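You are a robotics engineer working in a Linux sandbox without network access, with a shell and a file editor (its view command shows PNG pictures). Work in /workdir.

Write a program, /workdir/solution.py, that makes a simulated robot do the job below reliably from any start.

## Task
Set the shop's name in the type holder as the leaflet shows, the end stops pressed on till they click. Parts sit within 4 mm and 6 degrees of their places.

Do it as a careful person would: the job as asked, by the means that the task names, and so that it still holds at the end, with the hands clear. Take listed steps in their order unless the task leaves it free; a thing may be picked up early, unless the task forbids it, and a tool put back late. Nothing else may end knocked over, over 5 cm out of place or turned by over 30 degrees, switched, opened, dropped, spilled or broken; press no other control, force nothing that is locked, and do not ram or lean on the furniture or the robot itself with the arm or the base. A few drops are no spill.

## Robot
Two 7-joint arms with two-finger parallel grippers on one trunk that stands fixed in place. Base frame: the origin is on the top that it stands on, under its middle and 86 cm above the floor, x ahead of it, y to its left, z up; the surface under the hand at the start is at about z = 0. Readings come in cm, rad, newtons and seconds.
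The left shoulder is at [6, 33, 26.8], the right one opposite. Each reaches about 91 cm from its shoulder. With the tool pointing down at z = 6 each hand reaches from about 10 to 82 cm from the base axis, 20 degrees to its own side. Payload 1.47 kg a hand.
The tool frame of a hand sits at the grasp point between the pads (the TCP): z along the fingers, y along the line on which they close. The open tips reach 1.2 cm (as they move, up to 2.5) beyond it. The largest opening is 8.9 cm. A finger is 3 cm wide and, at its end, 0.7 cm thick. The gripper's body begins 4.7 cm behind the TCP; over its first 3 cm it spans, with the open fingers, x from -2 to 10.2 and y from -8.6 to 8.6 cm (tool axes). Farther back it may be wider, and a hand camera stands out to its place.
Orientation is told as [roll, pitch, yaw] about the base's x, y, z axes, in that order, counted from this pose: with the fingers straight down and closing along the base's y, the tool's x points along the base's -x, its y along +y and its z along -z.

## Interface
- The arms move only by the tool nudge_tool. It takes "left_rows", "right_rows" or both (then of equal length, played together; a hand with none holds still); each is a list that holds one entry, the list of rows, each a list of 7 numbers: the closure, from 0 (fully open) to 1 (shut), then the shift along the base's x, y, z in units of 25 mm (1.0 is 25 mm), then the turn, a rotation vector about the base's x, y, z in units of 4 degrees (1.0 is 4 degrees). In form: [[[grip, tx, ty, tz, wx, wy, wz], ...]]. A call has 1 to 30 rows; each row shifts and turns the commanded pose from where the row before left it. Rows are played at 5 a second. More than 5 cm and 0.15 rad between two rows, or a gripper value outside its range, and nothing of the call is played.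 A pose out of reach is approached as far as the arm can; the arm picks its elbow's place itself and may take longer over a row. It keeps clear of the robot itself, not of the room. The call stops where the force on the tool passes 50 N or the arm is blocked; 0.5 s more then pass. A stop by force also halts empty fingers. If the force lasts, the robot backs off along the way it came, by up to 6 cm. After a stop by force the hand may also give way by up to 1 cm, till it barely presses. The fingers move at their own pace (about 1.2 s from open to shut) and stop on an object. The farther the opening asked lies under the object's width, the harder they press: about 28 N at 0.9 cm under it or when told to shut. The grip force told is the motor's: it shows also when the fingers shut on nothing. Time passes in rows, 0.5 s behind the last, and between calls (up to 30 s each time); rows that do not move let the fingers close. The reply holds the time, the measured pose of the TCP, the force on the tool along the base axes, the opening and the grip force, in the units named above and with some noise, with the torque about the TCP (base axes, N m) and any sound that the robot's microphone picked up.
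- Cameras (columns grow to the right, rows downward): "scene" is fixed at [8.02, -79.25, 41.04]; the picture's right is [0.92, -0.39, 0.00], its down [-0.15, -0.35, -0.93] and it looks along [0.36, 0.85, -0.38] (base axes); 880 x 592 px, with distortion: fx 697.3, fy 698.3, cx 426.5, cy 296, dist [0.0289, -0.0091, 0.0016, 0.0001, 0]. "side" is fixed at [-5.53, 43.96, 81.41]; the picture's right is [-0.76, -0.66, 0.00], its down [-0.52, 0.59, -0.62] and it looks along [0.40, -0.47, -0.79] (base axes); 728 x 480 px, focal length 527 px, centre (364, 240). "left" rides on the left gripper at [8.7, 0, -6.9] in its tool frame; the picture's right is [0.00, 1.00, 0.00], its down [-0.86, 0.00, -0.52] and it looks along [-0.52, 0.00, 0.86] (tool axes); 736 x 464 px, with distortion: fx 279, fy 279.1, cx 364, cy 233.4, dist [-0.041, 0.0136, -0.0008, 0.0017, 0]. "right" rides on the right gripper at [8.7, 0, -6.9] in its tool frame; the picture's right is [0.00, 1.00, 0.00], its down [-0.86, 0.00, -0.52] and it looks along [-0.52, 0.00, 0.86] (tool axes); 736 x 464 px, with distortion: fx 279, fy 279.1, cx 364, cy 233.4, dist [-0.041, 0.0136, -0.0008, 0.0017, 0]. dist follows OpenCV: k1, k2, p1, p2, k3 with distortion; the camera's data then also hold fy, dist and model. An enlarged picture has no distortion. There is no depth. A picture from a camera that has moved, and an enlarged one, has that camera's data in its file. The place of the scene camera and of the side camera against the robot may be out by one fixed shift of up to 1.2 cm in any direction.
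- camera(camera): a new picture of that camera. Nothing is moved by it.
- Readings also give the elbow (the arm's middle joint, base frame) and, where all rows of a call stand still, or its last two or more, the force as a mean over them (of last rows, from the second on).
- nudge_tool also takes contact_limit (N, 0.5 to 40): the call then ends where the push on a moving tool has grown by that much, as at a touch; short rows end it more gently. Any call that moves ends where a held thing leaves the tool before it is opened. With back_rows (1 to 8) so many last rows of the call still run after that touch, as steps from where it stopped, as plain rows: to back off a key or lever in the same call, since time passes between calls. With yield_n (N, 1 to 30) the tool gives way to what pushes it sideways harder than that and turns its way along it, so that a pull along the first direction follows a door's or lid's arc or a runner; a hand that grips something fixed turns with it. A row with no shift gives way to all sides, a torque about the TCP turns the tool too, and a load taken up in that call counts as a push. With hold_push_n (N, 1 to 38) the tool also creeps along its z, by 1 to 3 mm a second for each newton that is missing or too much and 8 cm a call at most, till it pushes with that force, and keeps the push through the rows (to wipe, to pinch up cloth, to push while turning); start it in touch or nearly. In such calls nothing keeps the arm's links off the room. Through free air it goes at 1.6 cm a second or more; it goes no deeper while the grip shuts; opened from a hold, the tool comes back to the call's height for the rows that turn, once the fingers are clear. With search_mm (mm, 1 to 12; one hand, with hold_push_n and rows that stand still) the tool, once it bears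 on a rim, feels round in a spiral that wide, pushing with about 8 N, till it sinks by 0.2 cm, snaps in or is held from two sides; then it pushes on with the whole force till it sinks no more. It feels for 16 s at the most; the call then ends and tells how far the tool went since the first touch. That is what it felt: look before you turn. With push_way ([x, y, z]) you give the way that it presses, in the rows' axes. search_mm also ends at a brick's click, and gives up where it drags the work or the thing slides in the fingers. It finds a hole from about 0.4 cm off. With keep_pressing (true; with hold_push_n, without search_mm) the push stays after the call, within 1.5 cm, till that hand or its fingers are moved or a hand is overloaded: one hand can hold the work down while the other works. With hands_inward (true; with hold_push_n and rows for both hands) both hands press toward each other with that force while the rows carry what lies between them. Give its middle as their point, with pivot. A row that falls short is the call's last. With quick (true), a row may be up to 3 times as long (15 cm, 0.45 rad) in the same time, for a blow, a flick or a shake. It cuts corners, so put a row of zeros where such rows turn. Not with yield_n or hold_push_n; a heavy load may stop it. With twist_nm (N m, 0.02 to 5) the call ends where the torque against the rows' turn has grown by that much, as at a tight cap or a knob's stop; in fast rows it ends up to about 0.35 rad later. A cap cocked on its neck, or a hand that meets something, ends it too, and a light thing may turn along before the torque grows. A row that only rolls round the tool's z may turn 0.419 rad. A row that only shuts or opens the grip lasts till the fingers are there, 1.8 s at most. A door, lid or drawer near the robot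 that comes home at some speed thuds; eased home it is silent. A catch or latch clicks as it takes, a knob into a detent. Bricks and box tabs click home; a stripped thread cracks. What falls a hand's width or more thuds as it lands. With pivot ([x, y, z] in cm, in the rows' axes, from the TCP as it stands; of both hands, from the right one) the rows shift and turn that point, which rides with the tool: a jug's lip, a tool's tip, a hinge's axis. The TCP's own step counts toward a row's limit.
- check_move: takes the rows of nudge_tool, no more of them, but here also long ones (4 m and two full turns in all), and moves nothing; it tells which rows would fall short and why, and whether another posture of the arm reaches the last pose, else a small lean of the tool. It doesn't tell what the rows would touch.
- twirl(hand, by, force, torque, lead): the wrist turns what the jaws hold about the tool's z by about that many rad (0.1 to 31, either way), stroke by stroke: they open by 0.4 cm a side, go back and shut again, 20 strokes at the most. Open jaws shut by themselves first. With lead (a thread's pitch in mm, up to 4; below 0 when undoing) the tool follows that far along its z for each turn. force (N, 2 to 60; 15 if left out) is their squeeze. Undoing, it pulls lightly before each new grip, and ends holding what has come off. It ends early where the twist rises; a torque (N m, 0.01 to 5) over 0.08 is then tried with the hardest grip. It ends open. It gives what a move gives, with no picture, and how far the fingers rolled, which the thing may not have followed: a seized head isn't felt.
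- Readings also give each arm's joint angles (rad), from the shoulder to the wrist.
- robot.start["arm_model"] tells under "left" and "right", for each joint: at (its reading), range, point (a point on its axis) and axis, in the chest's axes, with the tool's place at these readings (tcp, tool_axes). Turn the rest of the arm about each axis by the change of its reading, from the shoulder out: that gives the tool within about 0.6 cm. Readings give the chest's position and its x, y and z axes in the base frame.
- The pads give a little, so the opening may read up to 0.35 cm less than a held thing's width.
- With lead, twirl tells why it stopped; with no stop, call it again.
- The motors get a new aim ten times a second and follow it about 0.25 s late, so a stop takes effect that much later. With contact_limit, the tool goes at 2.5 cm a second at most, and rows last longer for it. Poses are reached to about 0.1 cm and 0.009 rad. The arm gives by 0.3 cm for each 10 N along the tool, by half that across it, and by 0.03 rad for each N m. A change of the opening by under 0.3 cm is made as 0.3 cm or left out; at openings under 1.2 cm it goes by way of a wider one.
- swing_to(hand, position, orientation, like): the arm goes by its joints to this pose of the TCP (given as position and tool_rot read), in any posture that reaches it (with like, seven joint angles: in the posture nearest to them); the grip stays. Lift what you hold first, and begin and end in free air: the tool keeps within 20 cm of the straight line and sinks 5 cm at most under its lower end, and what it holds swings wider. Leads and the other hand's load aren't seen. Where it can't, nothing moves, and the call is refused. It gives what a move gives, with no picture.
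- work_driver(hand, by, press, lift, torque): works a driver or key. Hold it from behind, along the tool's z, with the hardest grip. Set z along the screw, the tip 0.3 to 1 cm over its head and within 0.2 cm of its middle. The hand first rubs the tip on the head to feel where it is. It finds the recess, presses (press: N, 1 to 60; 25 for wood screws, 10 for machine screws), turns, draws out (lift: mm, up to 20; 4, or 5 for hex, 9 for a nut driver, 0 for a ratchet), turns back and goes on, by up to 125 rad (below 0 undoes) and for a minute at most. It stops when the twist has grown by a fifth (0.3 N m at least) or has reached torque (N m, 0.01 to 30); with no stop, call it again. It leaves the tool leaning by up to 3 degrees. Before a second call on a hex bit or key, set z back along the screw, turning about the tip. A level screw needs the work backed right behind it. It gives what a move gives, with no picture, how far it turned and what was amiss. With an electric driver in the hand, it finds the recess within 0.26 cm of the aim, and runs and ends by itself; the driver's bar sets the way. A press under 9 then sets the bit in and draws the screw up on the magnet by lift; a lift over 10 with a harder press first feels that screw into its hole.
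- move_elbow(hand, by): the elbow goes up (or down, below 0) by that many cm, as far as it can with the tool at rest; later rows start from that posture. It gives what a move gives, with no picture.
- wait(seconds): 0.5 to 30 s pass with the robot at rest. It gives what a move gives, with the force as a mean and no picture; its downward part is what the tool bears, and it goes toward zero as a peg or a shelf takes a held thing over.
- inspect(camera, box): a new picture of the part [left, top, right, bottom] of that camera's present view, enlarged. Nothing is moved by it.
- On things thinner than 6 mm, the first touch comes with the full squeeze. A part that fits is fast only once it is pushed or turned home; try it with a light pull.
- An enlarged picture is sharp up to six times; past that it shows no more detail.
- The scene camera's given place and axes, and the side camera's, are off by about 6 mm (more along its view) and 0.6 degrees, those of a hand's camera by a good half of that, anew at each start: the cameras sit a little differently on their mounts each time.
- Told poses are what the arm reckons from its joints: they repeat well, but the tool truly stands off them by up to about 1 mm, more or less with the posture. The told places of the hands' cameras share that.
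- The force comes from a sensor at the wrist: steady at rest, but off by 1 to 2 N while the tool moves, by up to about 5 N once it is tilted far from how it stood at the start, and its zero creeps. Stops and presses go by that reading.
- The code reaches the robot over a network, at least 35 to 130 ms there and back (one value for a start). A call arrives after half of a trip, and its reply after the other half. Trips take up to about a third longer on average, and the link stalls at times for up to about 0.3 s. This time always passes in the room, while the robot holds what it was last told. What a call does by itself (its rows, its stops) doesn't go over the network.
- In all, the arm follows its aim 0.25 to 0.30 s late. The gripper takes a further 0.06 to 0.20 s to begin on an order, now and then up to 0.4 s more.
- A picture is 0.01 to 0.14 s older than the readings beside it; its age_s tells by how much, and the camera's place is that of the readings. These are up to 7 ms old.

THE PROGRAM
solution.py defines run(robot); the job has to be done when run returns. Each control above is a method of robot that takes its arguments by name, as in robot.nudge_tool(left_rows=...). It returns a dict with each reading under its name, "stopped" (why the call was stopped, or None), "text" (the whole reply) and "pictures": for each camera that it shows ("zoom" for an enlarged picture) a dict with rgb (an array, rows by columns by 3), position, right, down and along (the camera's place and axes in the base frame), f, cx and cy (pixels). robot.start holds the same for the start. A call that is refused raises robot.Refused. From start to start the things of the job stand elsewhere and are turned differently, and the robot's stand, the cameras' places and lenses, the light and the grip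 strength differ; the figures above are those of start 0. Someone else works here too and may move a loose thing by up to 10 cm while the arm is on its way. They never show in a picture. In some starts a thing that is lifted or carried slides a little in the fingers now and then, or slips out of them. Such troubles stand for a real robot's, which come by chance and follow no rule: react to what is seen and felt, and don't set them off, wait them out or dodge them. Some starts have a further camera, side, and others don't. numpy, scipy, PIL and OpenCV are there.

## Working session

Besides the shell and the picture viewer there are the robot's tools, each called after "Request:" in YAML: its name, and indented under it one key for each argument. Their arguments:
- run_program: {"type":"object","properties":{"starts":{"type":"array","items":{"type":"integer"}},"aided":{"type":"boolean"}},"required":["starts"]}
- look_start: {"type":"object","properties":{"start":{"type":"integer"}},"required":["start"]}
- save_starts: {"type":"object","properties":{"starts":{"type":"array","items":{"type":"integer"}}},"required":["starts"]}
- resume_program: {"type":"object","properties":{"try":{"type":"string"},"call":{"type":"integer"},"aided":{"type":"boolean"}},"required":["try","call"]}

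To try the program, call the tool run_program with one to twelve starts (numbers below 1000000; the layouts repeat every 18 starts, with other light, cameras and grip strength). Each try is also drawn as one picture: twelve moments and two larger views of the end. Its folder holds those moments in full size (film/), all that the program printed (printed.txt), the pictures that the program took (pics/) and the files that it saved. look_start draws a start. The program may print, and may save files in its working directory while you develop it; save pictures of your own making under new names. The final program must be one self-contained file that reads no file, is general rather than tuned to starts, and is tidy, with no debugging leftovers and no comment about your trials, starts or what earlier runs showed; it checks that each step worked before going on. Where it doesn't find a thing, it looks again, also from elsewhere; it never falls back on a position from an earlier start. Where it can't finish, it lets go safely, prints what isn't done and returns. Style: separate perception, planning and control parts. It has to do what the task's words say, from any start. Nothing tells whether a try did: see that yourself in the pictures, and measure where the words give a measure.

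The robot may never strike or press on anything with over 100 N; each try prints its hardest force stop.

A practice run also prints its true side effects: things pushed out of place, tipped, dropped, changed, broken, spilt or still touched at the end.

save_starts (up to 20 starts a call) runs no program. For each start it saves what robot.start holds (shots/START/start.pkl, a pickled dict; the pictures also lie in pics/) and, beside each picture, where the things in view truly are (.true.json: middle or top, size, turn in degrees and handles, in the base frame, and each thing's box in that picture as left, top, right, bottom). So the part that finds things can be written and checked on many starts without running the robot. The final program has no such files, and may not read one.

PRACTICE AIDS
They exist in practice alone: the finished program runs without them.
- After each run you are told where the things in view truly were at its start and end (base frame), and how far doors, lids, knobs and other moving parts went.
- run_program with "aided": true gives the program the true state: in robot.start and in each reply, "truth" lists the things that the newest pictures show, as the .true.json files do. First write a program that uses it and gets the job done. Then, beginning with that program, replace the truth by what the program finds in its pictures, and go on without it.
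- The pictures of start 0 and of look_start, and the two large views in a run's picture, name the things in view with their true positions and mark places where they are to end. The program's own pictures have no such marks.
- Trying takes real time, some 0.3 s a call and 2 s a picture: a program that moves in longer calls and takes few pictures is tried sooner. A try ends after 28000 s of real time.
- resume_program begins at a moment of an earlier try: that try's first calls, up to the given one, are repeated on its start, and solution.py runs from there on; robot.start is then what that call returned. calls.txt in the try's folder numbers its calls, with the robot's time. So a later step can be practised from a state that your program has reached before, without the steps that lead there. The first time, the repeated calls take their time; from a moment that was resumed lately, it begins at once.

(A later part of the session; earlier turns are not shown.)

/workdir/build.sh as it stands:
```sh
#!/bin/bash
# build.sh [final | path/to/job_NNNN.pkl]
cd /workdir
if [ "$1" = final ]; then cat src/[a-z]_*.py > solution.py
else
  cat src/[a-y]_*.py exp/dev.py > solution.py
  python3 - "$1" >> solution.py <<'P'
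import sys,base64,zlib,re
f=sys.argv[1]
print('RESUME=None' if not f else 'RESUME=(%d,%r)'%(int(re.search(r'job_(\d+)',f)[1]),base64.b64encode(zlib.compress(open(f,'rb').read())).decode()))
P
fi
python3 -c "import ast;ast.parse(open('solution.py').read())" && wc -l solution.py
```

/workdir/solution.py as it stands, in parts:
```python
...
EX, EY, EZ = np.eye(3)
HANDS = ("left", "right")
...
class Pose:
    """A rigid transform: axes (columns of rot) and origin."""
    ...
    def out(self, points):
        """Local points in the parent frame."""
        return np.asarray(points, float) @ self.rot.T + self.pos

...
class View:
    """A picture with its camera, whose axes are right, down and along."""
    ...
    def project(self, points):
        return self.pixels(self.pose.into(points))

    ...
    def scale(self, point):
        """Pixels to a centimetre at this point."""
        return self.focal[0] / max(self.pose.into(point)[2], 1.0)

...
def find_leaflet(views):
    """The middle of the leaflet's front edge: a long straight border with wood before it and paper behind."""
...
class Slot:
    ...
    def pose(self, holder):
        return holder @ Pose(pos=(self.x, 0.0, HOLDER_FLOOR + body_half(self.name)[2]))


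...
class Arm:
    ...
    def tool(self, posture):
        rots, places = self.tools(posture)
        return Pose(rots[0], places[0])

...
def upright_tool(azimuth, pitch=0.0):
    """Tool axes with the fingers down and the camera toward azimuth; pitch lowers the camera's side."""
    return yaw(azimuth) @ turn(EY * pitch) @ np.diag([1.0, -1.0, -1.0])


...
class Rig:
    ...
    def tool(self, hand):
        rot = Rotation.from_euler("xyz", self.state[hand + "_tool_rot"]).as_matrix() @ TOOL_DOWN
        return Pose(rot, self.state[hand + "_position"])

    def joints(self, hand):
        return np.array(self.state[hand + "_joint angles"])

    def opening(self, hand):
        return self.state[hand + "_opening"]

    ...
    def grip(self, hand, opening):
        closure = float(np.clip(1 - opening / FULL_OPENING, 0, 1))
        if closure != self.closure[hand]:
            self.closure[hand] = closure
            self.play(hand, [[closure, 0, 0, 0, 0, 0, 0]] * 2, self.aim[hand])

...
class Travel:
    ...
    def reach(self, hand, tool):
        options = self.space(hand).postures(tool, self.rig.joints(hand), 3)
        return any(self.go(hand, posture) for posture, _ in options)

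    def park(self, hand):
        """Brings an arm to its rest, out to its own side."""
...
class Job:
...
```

View /tmp/m.png

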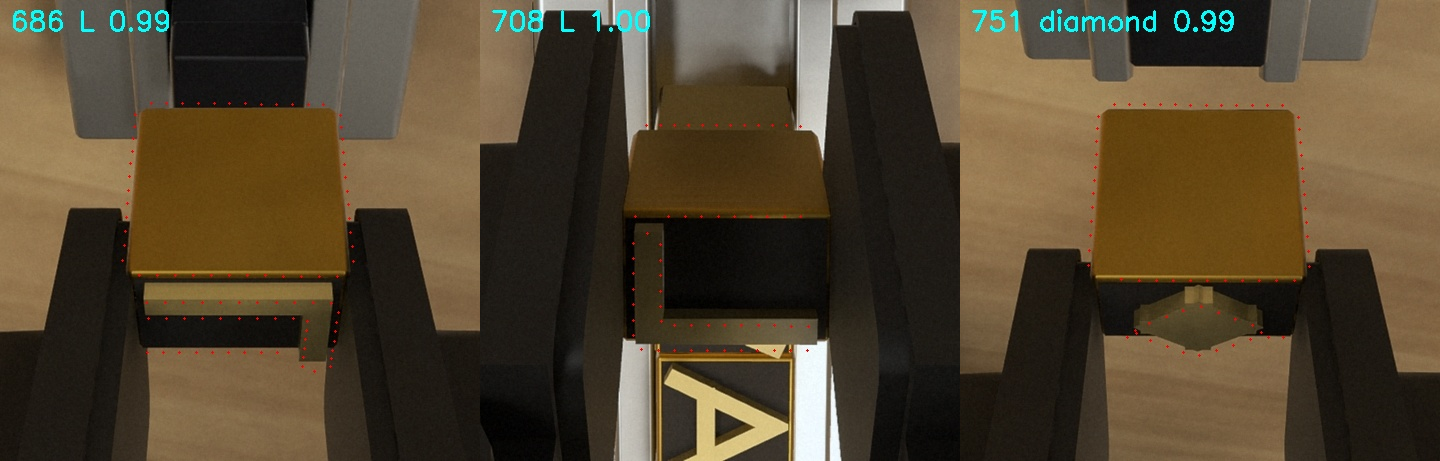

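```bash
cd /workdir && cat > exp/e10.py <<'P'

def run(robot):
    job=Job(robot); rig,travel=job.rig,job.travel
    job.bench.leaflet=find_leaflet(list(rig.first_views.values()))
    for h in HANDS: travel.park(h)
    cam=View(robot.start['pictures']['scene']); out=[]
    def shot(tag,point,radius):
        px=cam.project(point); r=radius*cam.scale(point)
        pic=robot.inspect(camera='scene',box=[int(v) for v in (max(px[0]-r,0),max(px[1]-r,0),min(px[0]+r,cam.width),min(px[1]+r,cam.height))])['pictures']['zoom']
        t=rig.tool('right'); out.append(dict(tag=tag,pic=pic,tool=(t.rot,t.pos),op=rig.opening('right'),q=rig.joints('right')))
    P=np.array([34.,-40,24]); d=P-cam.pose.pos; az=math.atan2(d[1],d[0])
    travel.reach('right',Pose(upright_tool(az),P))
    for op in (8.89,5.5,3.3,2.0,0):
        rig.grip('right',op); shot('face',P+7*EZ,13)
    rig.grip('right',3.3)
    travel.reach('right',Pose(upright_tool(az-math.pi/2),P)); shot('side',P+8*EZ,14)
    shot('foot',np.array([6,-33,13.]),17)
    pickle.dump(out,open('shots.pkl','wb'))
P
./build.sh && cat exp/e10.py >> solution.py
```

```text
2396 solution.py
```

Request:
run_program:
  starts: [0]
  aided: true

```text
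start 0: the program ran to its end; ended at 29 s after 16 calls; force stops 0; side effects: none; picture: runs/019_start0/film.png
truly, at the start (base frame, cm): type holder middle [28.7, -2.6, 1.7], turned -48.0 degrees; diamond type middle [36.6, 32.0, 1.2], turned -170.0 degrees; letter l type middle [24.4, -35.2, 1.2], turned -145.0 degrees; letter e type middle [21.7, 27.9, 0.8], turned -129.0 degrees; letter v type middle [31.3, 21.9, 2.3], turned -18.0 degrees; letter a type middle [31.6, -35.4, 2.3], turned 30.0 degrees; letter r type middle [21.5, 16.4, 1.1], turned 95.0 degrees; letter r type middle [31.2, -16.2, 0.9], turned -139.0 degrees; letter o type middle [21.0, 34.0, 1.0], turned -49.0 degrees; diamond type middle [37.4, -28.4, 1.5], turned 128.0 degrees; end stop middle [27.1, 33.6, 2.0], turned -50.0 degrees; end stop middle [34.5, -23.1, 1.4], turned -74.0 degrees; letter t type middle [32.7, 27.5, 2.2], turned -86.0 degrees; leaflet middle [62.3, -6.1, 13.3], turned -83.0 degrees; letter n type middle [32.4, -29.1, 2.2], turned -61.0 degrees; type tray middle [30.0, 24.6, 0.7], turned -87.0 degrees
truly, at the end (base frame, cm): type holder middle [28.7, -2.6, 1.7], turned -48.0 degrees; diamond type middle [36.6, 32.0, 1.2], turned -170.0 degrees; letter l type middle [24.4, -35.2, 1.2], turned -145.0 degrees; letter e type middle [21.7, 27.9, 0.8], turned -129.0 degrees; letter v type middle [31.3, 21.9, 2.3], turned -18.0 degrees; letter a type middle [31.6, -35.4, 2.3], turned 30.0 degrees; letter r type middle [21.5, 16.4, 1.1], turned 95.0 degrees; letter r type middle [31.2, -16.2, 0.9], turned -139.0 degrees; letter o type middle [21.0, 34.0, 1.0], turned -49.0 degrees; diamond type middle [37.4, -28.4, 1.5], turned 128.0 degrees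; end stop middle [27.1, 33.6, 2.0], turned -50.0 degrees; end stop middle [34.5, -23.1, 1.4], turned -74.0 degrees; letter n type middle [32.4, -29.1, 2.2], turned -61.0 degrees; type board middle [28.6, -28.2, 0.7], turned -61.0 degrees; letter t type middle [32.7, 27.5, 2.2], turned -86.0 degrees; type tray middle [30.0, 24.6, 0.7], turned -87.0 degrees
```

```bash
cd /workdir && ls && wc -c src/*.py && cat build.sh && cat src/a_geometry.py src/b_facts.py
```

```text
build.sh
exp
lg.sh
pics
runs
shots
show.sh
solution.py
src
start0
tab.py
v
  5532 src/a_geometry.py
  4258 src/b_facts.py
  9376 src/c_view.py
  1873 src/d_colour.py
  8012 src/e_holder.py
 14808 src/f_pieces.py
  6833 src/g_bench.py
  6386 src/h_arm.py
  7130 src/i_space.py
  1984 src/j_views.py
 12853 src/k_moves.py
  5597 src/m_rig.py
  3693 src/n_travel.py
 10767 src/p_scout.py
  9713 src/q_handling.py
  4161 src/r_job.py
    39 src/z_run.py
113015 total
#!/bin/bash
# build.sh [final | path/to/job_NNNN.pkl]
cd /workdir
if [ "$1" = final ]; then cat src/[a-z]_*.py > solution.py
else
  cat src/[a-y]_*.py exp/dev.py > solution.py
  python3 - "$1" >> solution.py <<'P'
import sys,base64,zlib,re
f=sys.argv[1]
print('RESUME=None' if not f else 'RESUME=(%d,%r)'%(int(re.search(r'job_(\d+)',f)[1]),base64.b64encode(zlib.compress(open(f,'rb').read())).decode()))
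P
fi
python3 -c "import ast;ast.parse(open('solution.py').read())" && wc -l solution.py
import dataclasses
import functools
import itertools
import math

import cv2
import numpy as np
from scipy.optimize import least_squares
from scipy.spatial.transform import Rotation

# --------------------------------------------------------------------------
# Geometry (cm, rad)
# --------------------------------------------------------------------------

EX, EY, EZ = np.eye(3)
HANDS = ("left", "right")
OTHER = {"left": "right", "right": "left"}
SIDE = {"left": 1, "right": -1}
TOOL_DOWN = np.diag([-1.0, 1.0, -1.0])
CORNERS = np.array(list(itertools.product((-1.0, 1.0), repeat=3)))


def unit(v):
    return np.asarray(v, float) / np.linalg.norm(v)


def unit_rows(vectors):
    return vectors / np.linalg.norm(vectors, axis=-1, keepdims=True)


def turn(vector):
    """Rotation matrix of a rotation vector."""
    return cv2.Rodrigues(np.asarray(vector, float))[0]


def turn_vector(matrix):
    return Rotation.from_matrix(matrix).as_rotvec()


def yaw(angle):
    return turn(EZ * angle)


class Pose:
    """A rigid transform: axes (columns of rot) and origin."""

    def __init__(self, rot=None, pos=(0.0, 0.0, 0.0)):
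        self.rot = np.eye(3) if rot is None else np.asarray(rot, float)
        self.pos = np.asarray(pos, float)

    def __matmul__(self, other):
        return Pose(self.rot @ other.rot, self.rot @ other.pos + self.pos)

    def inv(self):
        return Pose(self.rot.T, -self.rot.T @ self.pos)

    def out(self, points):
        """Local points in the parent frame."""
        return np.asarray(points, float) @ self.rot.T + self.pos

    def into(self, points):
        """Parent points in the local frame."""
        return (np.asarray(points, float) - self.pos) @ self.rot

    def shifted(self, step):
        return Pose(self.rot, self.pos + step)

    def nudged(self, step):
        """Shifted by step[:3] and turned about its origin by step[3:6], in parent axes."""
        return Pose(turn(step[3:6]) @ self.rot, self.pos + step[:3])

    def step_to(self, other):
        return np.r_[other.pos - self.pos, turn_vector(other.rot @ self.rot.T)]


def flat_pose(x, y, angle, z=0.0):
    return Pose(yaw(angle), (x, y, z))


def heading(pose):
    return math.atan2(pose.rot[1, 0], pose.rot[0, 0])


class Boxes:
    """Oriented boxes, given as (pose, half sizes)."""

    def __init__(self, items):
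        self.rot = np.array([pose.rot for pose, _ in items])
        self.pos = np.array([pose.pos for pose, _ in items])
        self.half = np.array([half for _, half in items], float)

    def distances(self, points):
        """Signed distance of each point from each box."""
        local = np.einsum("...mi,mij->...mj", points[..., None, :] - self.pos, self.rot, optimize=True)
        return box_distance(local, self.half)

    def gaps(self, rots, places, centres, halves, enough=3.0):
        """For each frame (rots, places), the least gap between these boxes and boxes fixed in that frame."""
        placed = np.einsum("nij,kj->nki", rots, centres) + places[:, None]
        near = self.distances(placed) - np.linalg.norm(halves, axis=1)[:, None] < enough
        frame, own, other = np.nonzero(near)
        relative = np.swapaxes(rots[frame], 1, 2) @ self.rot[other]
        offset = np.einsum("pi,pij->pj", self.pos[other] - placed[frame, own], rots[frame])
        theirs, mine = np.swapaxes(relative, 1, 2), np.broadcast_to(np.eye(3), relative.shape)
        crossed = np.cross(mine[:, :, None], theirs[:, None]).reshape(-1, 9, 3) + 1e-6
        axes = np.concatenate([mine, theirs, crossed / np.linalg.norm(crossed, axis=2, keepdims=True)], 1)
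        apart = (np.abs(axes @ offset[..., None]) - np.abs(axes) @ halves[own, :, None]
                 - np.abs(axes @ relative) @ self.half[other, :, None])
        gaps = np.full(len(rots), enough)
        np.minimum.at(gaps, frame, apart.max(axis=(1, 2), initial=-np.inf))
        return gaps

    def hide(self, eye, points):
        """Whether a box stands between the eye and each point."""
        start = np.einsum("mi,mij->mj", eye - self.pos, self.rot)
        way = np.einsum("...i,mij->...mj", points - eye, self.rot, optimize=True) + 1e-9
        a, b = (-self.half - start) / way, (self.half - start) / way
        enter, leave = np.minimum(a, b).max(-1), np.maximum(a, b).min(-1)
        return np.any((enter < leave) & (enter < 1) & (leave > 0), axis=-1)


def box_distance(local, half):
    outside = np.abs(local) - half
    return np.linalg.norm(np.maximum(outside, 0), axis=-1) + np.minimum(outside.max(-1), 0)


def ball_gaps(centres, radii, balls):
    """For each set of centres, the least gap to the fixed balls."""
    square = (centres ** 2).sum(-1)[..., None] + (balls[:, :3] ** 2).sum(-1) - 2 * centres @ balls[:, :3].T
    return (np.sqrt(np.maximum(square, 0)) - radii[:, None] - balls[:, 3]).min(axis=(1, 2))


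def balls_hide(balls, eye, points):
    """Whether a ball stands between the eye and each point."""
    way, offset = points - eye, balls[:, :3] - eye
    length = np.linalg.norm(way, axis=-1, keepdims=True)
    along = way @ offset.T / length
    return np.any((along > 0) & (along < length) & ((offset ** 2).sum(1) - along ** 2 < balls[:, 3] ** 2), axis=-1)


def spheres(capsules):
    """Spheres (x, y, z, radius) that fill capsules (from, to, radius)."""
    out = []
    for a, b, radius in capsules:
        count = int(np.ceil(np.linalg.norm(np.subtract(b, a)) / (0.8 * radius))) + 1
        out += [(*p, radius) for p in np.linspace(a, b, count)]
    return np.array(out)


# --------------------------------------------------------------------------
# What is known beforehand: the robot's shape, the parts and the leaflet's steps
# --------------------------------------------------------------------------

CAMERA_MOUNT = Pose([[0.0, -0.8563, -0.5164], [1.0, 0.0, 0.0], [0.0, -0.5164, 0.8563]], (8.675, 0.0, -6.89))
FULL_OPENING = 8.89
FINGER_HALF_WIDTH = 1.56
PAD_GIVE = 0.04
# The pitch that a camera's place lacks when it is fitted to the plain outline of the fingers.
FINGER_FIT_BIAS = 0.005

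# Capsules (from, to, radius) of the right arm's foot and links, from the shoulder, with the arm straight up.
# The left arm is its mirror image.
LINK_CAPSULES = (
    [((0, 0, -24), (0, 0, -12), 4.9)],
    [((0, 0, -10), (0, 0, 0), 5.0)],
    [((0, 0, 0), (0, 7, 0), 5.0), ((0, 7, 0), (0, 7, 9), 4.6), ((0, 7, 9), (0, 0, 13), 4.6),
     ((0, 0, 13), (0, 0, 19), 4.6)],
    [((0, 0, 21), (5.25, 0, 29.3), 4.6)],
    [((5.25, 0, 29.3), (5.25, -6, 29.3), 4.4), ((5.25, -6, 29.3), (-2.5, 0, 42), 4.2),
     ((-2.5, 0, 42), (-2.5, 0, 46), 4.0)],
    [((-2.5, 0, 48), (-2.5, 0, 52), 4.0), ((-2.5, 0, 52), (-2.5, -6, 57), 3.0),
     ((-2.5, -6, 57), (-2.5, -4, 63.55), 3.5)],
    [((-2.5, -2, 63.55), (-2.5, 1, 63.55), 3.9), ((-10.1, 0, 63), (-10.1, 0, 70), 4.3)],
)
# The gripper's round parts and its camera, in tool axes.
HAND_CAPSULES = [((0, 0, -15), (0, 0, -10), 4.0), ((4, 0, -12), (8.7, 0, -7.5), 1.2),
                 ((8.8, -0.6, -7.4), (8.8, 0.6, -7.4), 1.8)]
MAST_CAPSULES = [((0, 0, 0), (0, 0, 6), 4.7), ((-4, 0, 8), (5, 0, 8), 3.0), ((0, 0, 8), (-13, 0, 70), 3.0)]
FLANGE_RADIUS = 6.4

HOLDER_HALF = np.array([11.68, 3.03])
HOLDER_FLOOR = 2.2
RAIL_TOP = 3.0
RAIL_Y = (1.09, 1.72)
PIN_X = 8.45
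PIN_TOP = 3.2
TRAY_HALF = np.array([11.3, 6.1])
TRAY_FLOOR = 1.0
TRAY_TOP = 1.3
LEAFLET_HALF_WIDTH = 21.0
LEAFLET_LEAN = 0.55

# A piece's own axes: x along the line, y up the letter, z out of its face (a stop: away from its hole).
STOP, DIAMOND = "end stop", "diamond"
BODY_DEPTH = 2.12
RELIEF = 0.2
WIDTHS = {STOP: 2.0, DIAMOND: 1.25, "L": 1.4, "E": 1.58, "T": 1.62, "R": 1.7, "N": 1.78, "V": 1.85, "O": 1.95, "A": 2.05}
STOP_SEAM = 0.26
STROKE_WIDTH = 0.27
STROKES = {
    DIAMOND: [[(0, 0.47), (0.38, 0), (0, -0.47), (-0.38, 0), (0, 0.47), (0, -0.47)], [(0.1, 0.2), (0.1, -0.2)],
              [(-0.1, 0.2), (-0.1, -0.2)]],
    "L": [[(0.47, 0.76), (0.47, -0.75), (-0.48, -0.75)]],
    "E": [[(-0.53, 0.71), (0.52, 0.71), (0.52, -0.76), (-0.53, -0.76)], [(-0.38, 0), (0.52, 0)]],
    "T": [[(-0.58, 0.73), (0.58, 0.73)], [(0, 0.73), (0, -0.78)]],
    "R": [[(0.62, -0.78), (0.62, 0.72), (-0.1, 0.72), (-0.42, 0.6), (-0.56, 0.33), (-0.42, 0.05), (-0.1, -0.06),
           (0.62, -0.06)], [(0, -0.1), (-0.58, -0.76)]],
    "N": [[(-0.63, 0.76), (-0.63, -0.78), (0.63, 0.76), (0.63, -0.78)]],
    "V": [[(-0.68, 0.77), (0, -0.78), (0.68, 0.77)]],
    "O": [[(0.72 * math.cos(k * math.pi / 12), 0.74 * math.sin(k * math.pi / 12) - 0.02) for k in range(25)]],
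    "A": [[(-0.77, -0.77), (0, 0.8), (0.77, -0.77)], [(-0.5, -0.29), (0.5, -0.29)]],
}
SAME_UPSIDE_DOWN = (STOP, DIAMOND, "O", "N")
# The leaflet's line in the order of its steps. It runs along the holder's -x, with the label on the -y side.
LINE = (DIAMOND, "O", "R", "R", "A", "V", "E", "L", DIAMOND)
PIECE_COUNT = 13


def body_half(name):
    return np.array([WIDTHS[name], BODY_DEPTH, 2.0 if name == STOP else 2.1]) / 2


def finger_tip(opening):
    """How far the tips reach beyond the TCP; the fingers swing on 5.5 cm links."""
    return 5.5 * math.sqrt(1 - ((opening / 2 - 0.9) / 5.5) ** 2) - 3.004


def hand_boxes(opening, inward=0.0):
    """Centres and half sizes of boxes round the fingers and the palm, in tool axes."""
    tip, half = finger_tip(opening), opening / 2
    low, high = [(-2.4, -5.3, -10.0), (-5.5, -2.2, -12.0)], [(2.4, 5.3, -4.7), (-2.5, 2.2, -8.0)]
    for near, far, thick in ((0.0, 0.8, 0.95), (0.8, 2.0, 1.5), (2.0, 4.0, 2.4), (4.0, tip + 9.0, 4.1)):
        for inner, outer in ((half - inward, half + thick), (-half - thick, inward - half)):
            low.append((-FINGER_HALF_WIDTH, inner, tip - far))
            high.append((FINGER_HALF_WIDTH, outer, tip - near))
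    return np.add(low, high) / 2, np.subtract(high, low) / 2
```

```bash
cd /workdir && cat src/h_arm.py src/i_space.py src/j_views.py
```

```text
# --------------------------------------------------------------------------
# Planning: kinematics, clearance and routes
# --------------------------------------------------------------------------

def turns_about(axis, angles):
    """A stack of rotations about the y (1) or z (2) axis."""
    c, s = np.cos(angles), np.sin(angles)
    i, j = (2, 0) if axis == 1 else (0, 1)
    out = np.zeros(np.shape(angles) + (3, 3))
    out[..., axis, axis] = 1.0
    out[..., i, i] = out[..., j, j] = c
    out[..., j, i], out[..., i, j] = s, -s
    return out


class Arm:
    """Kinematics of one arm, from the joint axes that the robot tells."""

    AXES = (2, 1, 2, 1, 2, 1, 2)
    # The room that the forearm, the wrist and the gripper must leave to the upper arm.
    SHOULDER_MARGINS = (2.4, 0.7, 1.3)

    def __init__(self, model, chest):
        undo, points, axes = Pose(), [], []
        for reading, point, axis in zip(model["at"], np.array(model["point"]), model["axis"]):
            points.append(undo.out(point))
            axes.append(undo.rot @ axis)
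            rot = turn(-reading * unit(axis))
            undo = undo @ Pose(rot, point - rot @ point)
        self.shoulder = chest + points[0]
        self.pivots = (np.array(points) - points[0]) * (1, 0, 1)
        self.signs = np.sign([axis[k] for axis, k in zip(axes, self.AXES)])
        self.limits = np.array(model["range"], float)
        tool = undo @ Pose(np.array(model["tool_axes"]).T, model["tcp"])
        self.home = Pose(np.round(tool.rot), (tool.pos - points[0]) * (1, 0, 1))
        parts = [spheres(capsules) * (1, self.signs[0], 1, 1) for capsules in (*LINK_CAPSULES, HAND_CAPSULES)]
        parts[7][:, :3] = self.home.out(parts[7][:, :3])
        self.ball_links = links = np.concatenate([np.full(len(part), k) for k, part in enumerate(parts)])
        self.balls = np.vstack(parts)
        margins = np.zeros((8, 8))
        margins[:2, 5:], margins[2, 5:], margins[3:5, 7] = 0.8, self.SHOULDER_MARGINS, 0.1
        a, b = np.nonzero(margins[links[:, None], links])
        self.ball_pairs = a, b, self.balls[a, 3] + self.balls[b, 3] + margins[links[a], links[b]]

    def frames(self, postures):
        """Rotation and shift of the foot and the seven links, for each posture."""
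        angles = np.atleast_2d(postures) * self.signs
        rots = [np.tile(np.eye(3), (len(angles), 1, 1))]
        shifts = [np.tile(self.shoulder, (len(angles), 1))]
        for k, (axis, pivot) in enumerate(zip(self.AXES, self.pivots)):
            rots.append(rots[-1] @ turns_about(axis, angles[:, k]))
            shifts.append(shifts[-1] + (rots[-2] - rots[-1]) @ pivot)
        return np.stack(rots, 1), np.stack(shifts, 1)

    def tools(self, postures):
        """The tool's axes and place, for each posture."""
        rots, shifts = self.frames(postures)
        return rots[:, 7] @ self.home.rot, rots[:, 7] @ self.home.pos + shifts[:, 7]

    def tool(self, posture):
        rots, places = self.tools(posture)
        return Pose(rots[0], places[0])

    def strain(self, postures):
        """A cost that grows near joint limits, with a straight wrist and with a low elbow."""
        slack = np.minimum(postures - self.limits[:, 0], self.limits[:, 1] - postures)
        rots, shifts = self.frames(postures)
        elbow = rots[:, 3] @ self.pivots[3] + shifts[:, 3] - self.shoulder
        return (6 * np.maximum(0.35 - slack, 0).sum(1) + 4 * np.maximum(0.5 - postures[:, 5], 0)
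                + 0.15 * np.maximum(24 - elbow[:, 2], 0) + 0.5 * np.abs(postures[:, 2]) + 0.3 * np.abs(postures[:, 4]))

    def ball_centres(self, postures):
        rots, shifts = self.frames(postures)
        return np.einsum("nkij,kj->nki", rots[:, self.ball_links], self.balls[:, :3]) + shifts[:, self.ball_links]

    def alike(self, a, b):
        """Whether the links beyond the shoulder stand much the same in two postures."""
        first, second = self.ball_centres(np.array([a, b]))[:, self.ball_links > 2]
        return np.linalg.norm(first - second, axis=1).max() < 5.0

    def postures(self, tool, margin=0.08):
        """Postures that put the tool at this pose, sampled over the last joint's angle."""
        elbow, wrist = self.pivots[3], self.pivots[5]
        fore = wrist - elbow
        upper_length, fore_length = np.linalg.norm(elbow), np.linalg.norm(fore)
        q7 = np.arange(-3.0, 3.0, 0.04)
        r6 = tool.rot @ self.home.rot.T @ turns_about(2, -q7)
        centre = tool.pos - self.shoulder - r6 @ (self.home.pos - wrist)
        span = np.linalg.norm(centre, axis=1)
        bend = (span ** 2 - upper_length ** 2 - fore_length ** 2) / (2 * upper_length * fore_length)
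        q4 = np.arccos(np.clip(bend, -1, 1)) + math.atan2(elbow[0], elbow[2]) - math.atan2(fore[0], fore[2])
        r4 = turns_about(1, q4)
        line_local = elbow + r4 @ fore
        line_local /= np.linalg.norm(line_local, axis=1, keepdims=True)
        side_local = np.cross(EY, line_local)
        line, axis6 = centre / span[:, None], r6[:, :, 1]
        along = np.sum(line * axis6, 1)
        across = axis6 - along[:, None] * line
        width = np.maximum(np.linalg.norm(across, axis=1), 1e-9)
        across /= width[:, None]
        share = -along * np.sum(r4[:, :, 2] * line_local, 1) / (width * np.sum(r4[:, :, 2] * side_local, 1))
        possible = (np.abs(bend) < 1) & (np.abs(share) < 1)
        rest = np.sqrt(np.maximum(1 - share ** 2, 0))[:, None] * np.cross(line, across)
        local = np.stack([line_local, side_local, np.cross(line_local, side_local)], 1)
        found = []
        for side in (share[:, None] * across + rest, share[:, None] * across - rest):
            r3 = np.stack([line, side, np.cross(line, side)], 2) @ local
            r56 = np.swapaxes(r3 @ r4, 1, 2) @ r6
            q5, q6 = np.arctan2(-r56[:, 0, 1], r56[:, 1, 1]), np.arctan2(-r56[:, 2, 0], r56[:, 2, 2])
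            for flip in (1, -1):
                q1 = np.arctan2(flip * r3[:, 1, 2], flip * r3[:, 0, 2])
                q2 = flip * np.arccos(np.clip(r3[:, 2, 2], -1, 1))
                q3 = np.arctan2(flip * r3[:, 2, 1], -flip * r3[:, 2, 0])
                found.append(np.column_stack([q1, q2, q3, q4, q5, q6, q7])[possible] * self.signs)
        found = np.vstack(found)
        return found[np.all((found > self.limits[:, 0] + margin) & (found < self.limits[:, 1] - margin), axis=1)]


class Space:
    """The free space of one arm among the room's boxes, the mast and the other arm."""

    HAND_BALLS = spheres(HAND_CAPSULES)
    JOINT_WEIGHTS = np.array([1.0, 1.0, 0.7, 0.7, 0.5, 0.5, 0.3])
    ARM_GAP = 0.7
    ROUTE_GAP = 1.5

    def __init__(self, arm, room, other_arm, other_posture):
        self.arm = arm
        self.room = Boxes(room)
        other_hand = other_arm.tool(other_posture).out([(0, y, -2) for y in (-4, 0, 4)])
        self.fixed = np.vstack([spheres(MAST_CAPSULES), np.c_[other_hand, np.full(3, 5.5)],
                                np.c_[other_arm.ball_centres(other_posture)[0], other_arm.balls[:, 3] + 1.0]])
        self.foot = arm.balls[arm.ball_links < 2] + np.r_[arm.shoulder, 0.0]

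    def finger_gaps(self, rots, places, opening, inward=0.0, enough=3.0):
        """Clearance of the fingers and the palm at each tool pose."""
        centres, halves = hand_boxes(opening, inward)
        balls = np.vstack([self.fixed, self.foot])
        balls = balls[np.linalg.norm(balls[:, None, :3] - places, axis=2).min(1) < 24]
        local = np.einsum("nbi,nij->nbj", balls[:, :3] - places[:, None], rots)
        robot = box_distance(local[:, :, None] - centres, halves) - balls[:, 3:] - self.ARM_GAP
        return np.minimum(self.room.gaps(rots, places, centres, halves, enough), robot.min(axis=(1, 2), initial=enough))

    def body_gaps(self, rots, places):
        """Clearance of the gripper's body and camera at each tool pose."""
        centres = np.einsum("nij,kj->nki", rots, self.HAND_BALLS[:, :3]) + places[:, None]
        radii = self.HAND_BALLS[:, 3]
        return np.minimum((self.room.distances(centres).min(-1) - radii).min(1),
                          ball_gaps(centres, radii, np.vstack([self.fixed, self.foot])))

    def arm_gaps(self, postures):
        """Clearance of the links and the gripper's body in each posture."""
        centres, radii = self.arm.ball_centres(postures), self.arm.balls[:, 3]
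        moving = self.arm.ball_links >= 2
        a, b, apart = self.arm.ball_pairs
        own = (np.linalg.norm(centres[:, a] - centres[:, b], axis=2) - apart).min(1)
        room = (self.room.distances(centres[:, moving]).min(-1) - radii[moving]).min(1)
        return np.minimum.reduce([own, room, ball_gaps(centres[:, moving], radii[moving], self.fixed)])

    def postures(self, tool, near, count=1):
        """The best few clear postures for a tool pose that differ from one another, with their costs."""
        options = self.arm.postures(tool)
        costs = self.arm.strain(options) + 0.5 * np.abs(options - near) @ self.JOINT_WEIGHTS
        order = np.argsort(costs)[:240:2]
        options, costs = options[order], costs[order]
        chosen = []
        for first in range(0, len(options), 30):
            batch = slice(first, first + 30)
            gaps = self.arm_gaps(options[batch])
            rated = costs[batch] + 0.5 * np.maximum(2.5 - gaps, 0)
            for k in np.argsort(rated):
                posture = options[batch][k]
                if gaps[k] > self.ARM_GAP and all(np.abs(posture - other).max() > 0.6 for other, _ in chosen):
                    chosen.append((posture, rated[k]))
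                    if len(chosen) == count:
                        return chosen
        return chosen

    def follow(self, posture, tool):
        """The clear posture for a tool pose close by, or None where the arm would have to swing round."""
        options = self.arm.postures(tool, margin=0.04)
        change = np.linalg.norm(options - posture, axis=1)
        order = [k for k in np.argsort(change)[:4] if change[k] < 0.9]
        clear = [k for k, gap in zip(order, self.arm_gaps(options[order])) if gap > self.ARM_GAP] if order else []
        return options[clear[0]] if clear else None

    def gaps(self, postures, opening, load=None):
        """Clearance of the whole arm and of its load (pose in the tool, half sizes) in each posture."""
        rots, places = self.arm.tools(postures)
        gaps = np.minimum(self.arm_gaps(postures), self.finger_gaps(rots, places, opening, enough=2.0))
        if load is not None:
            pose, half = load
            held = self.room.gaps(rots @ pose.rot, rots @ pose.pos + places, np.zeros((1, 3)), half[None], 2.0)
            gaps = np.minimum(gaps, held)
        return gaps

    def _leg_is_clear(self, a, b, opening, load):
        count = int(np.abs(b - a) @ self.JOINT_WEIGHTS / 0.06) + 3
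        gaps = self.gaps(np.linspace(a, b, count), opening, load)
        steps = np.arange(count) * 0.1 - 0.25
        return np.all(gaps > np.minimum(np.minimum(gaps[0] + steps, gaps[-1] + steps[::-1]), self.ROUTE_GAP))

    def route(self, start, goal, opening, load=None, attempt=0):
        """Postures that lead to the goal by straight, clear joint moves, others at each attempt; None without any."""
        random = np.random.default_rng(attempt)
        sides, ends = ([[start]], [[goal]]), (start, goal)
        if attempt < 2 and self._leg_is_clear(start, goal, opening, load):
            return self._short_legs([start, goal])
        for spread in (0.12, 0.25, 0.4, 0.6, 0.8):
            share = random.uniform(0.0, 1.0, (80, 1))
            vias = ends[0] + share * (ends[1] - ends[0]) + random.normal(0, spread, (80, 7))
            vias = np.clip(vias, self.arm.limits[:, 0] + 0.15, self.arm.limits[:, 1] - 0.15)
            vias = vias[self.gaps(vias, opening, load) > 1.9]
            detour = sum(np.linalg.norm((vias - end) * self.JOINT_WEIGHTS, axis=1) for end in ends)
            for via in vias[np.argsort(detour + 0.02 * self.arm.tools(vias)[1][:, 2])[:10]]:
                links = [next((chain for chain in chains[:6] if self._leg_is_clear(chain[-1], via, opening, load)), None)
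                         for chains in sides]
                if links[0] and links[1]:
                    return self._short_legs(links[0] + [via] + links[1][::-1])
                for chains, link in zip(sides, links):
                    if link:
                        chains.insert(1, link + [via])
        return None

    def _short_legs(self, path):
        """The path without its start, its legs split till the tool keeps near a straight line in each."""
        out = []
        for a, b in zip(path, path[1:]):
            places = self.arm.tools(np.linspace(a, b, 11))[1]
            astray = np.linalg.norm(places - np.linspace(places[0], places[-1], 11), axis=1).max()
            if astray > 12 or places[:, 2].min() < min(places[0, 2], places[-1, 2]) - 3:
                out += self._short_legs([a, (a + b) / 2, b])
            else:
                out.append(b)
        return out

    def sees(self, eye, point, radius):
        """Whether nothing stands between the eye and a ball round the point."""
        way = unit(eye - point)
        steps = np.arange(radius + 0.3, np.linalg.norm(eye - point), 0.5)
        line = point + steps[:, None] * way
        return (self.room.distances(line).min() > 0.9 * min(radius, 1.3)
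                and ball_gaps(line[None], np.full(len(line), radius), np.vstack([self.fixed, self.foot]))[0] > 0)


# --------------------------------------------------------------------------
# Planning: where to look from
# --------------------------------------------------------------------------

CAMERA_SLANT = math.acos(CAMERA_MOUNT.rot[2, 2])


def direction(azimuth, slant):
    """A unit vector that leans from straight up by slant, toward azimuth."""
    return np.array([math.cos(azimuth) * math.sin(slant), math.sin(azimuth) * math.sin(slant), math.cos(slant)])


def upright_tool(azimuth, pitch=0.0):
    """Tool axes with the fingers down and the camera toward azimuth; pitch lowers the camera's side."""
    return yaw(azimuth) @ turn(EY * pitch) @ np.diag([1.0, -1.0, -1.0])


def viewpoints(space, near, point, azimuth, slant, distance, radius=1.8, leeway=0.8):
    """Postures from which the hand's camera sees a point from about this direction, best first."""
    options = itertools.product(np.array([0, -0.33, 0.33, -0.67, 0.67, -1, 1]) * leeway, (0, -0.2, -0.4),
                                (0, 5, 10), (0, -0.55, 0.55, -1.05, 1.05))
    options = sorted((3 * abs(a) + 5 * abs(b) + 0.15 * c + 0.7 * abs(d), a, b, c, d) for a, b, c, d in options)
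    found = []
    for cost, round_by, steeper, farther, askew in options:
        while found and found[0][0] < cost + 2.5:
            yield found.pop(0)[1]
        eye = point + (distance + farther) * direction(azimuth + round_by, slant + steeper)
        if space.sees(eye, point, radius):
            rot = upright_tool(azimuth + round_by + askew, (slant + steeper - CAMERA_SLANT) * math.cos(askew))
            tool = Pose(rot, eye - rot @ CAMERA_MOUNT.pos)
            if space.body_gaps(rot[None], tool.pos[None])[0] > 2 and space.finger_gaps(
                    rot[None], tool.pos[None], FULL_OPENING)[0] > 2:
                found += [(cost + effort, posture) for posture, effort in space.postures(tool, near)]
                found.sort(key=lambda item: item[0])
    yield from (posture for _, posture in found)
```

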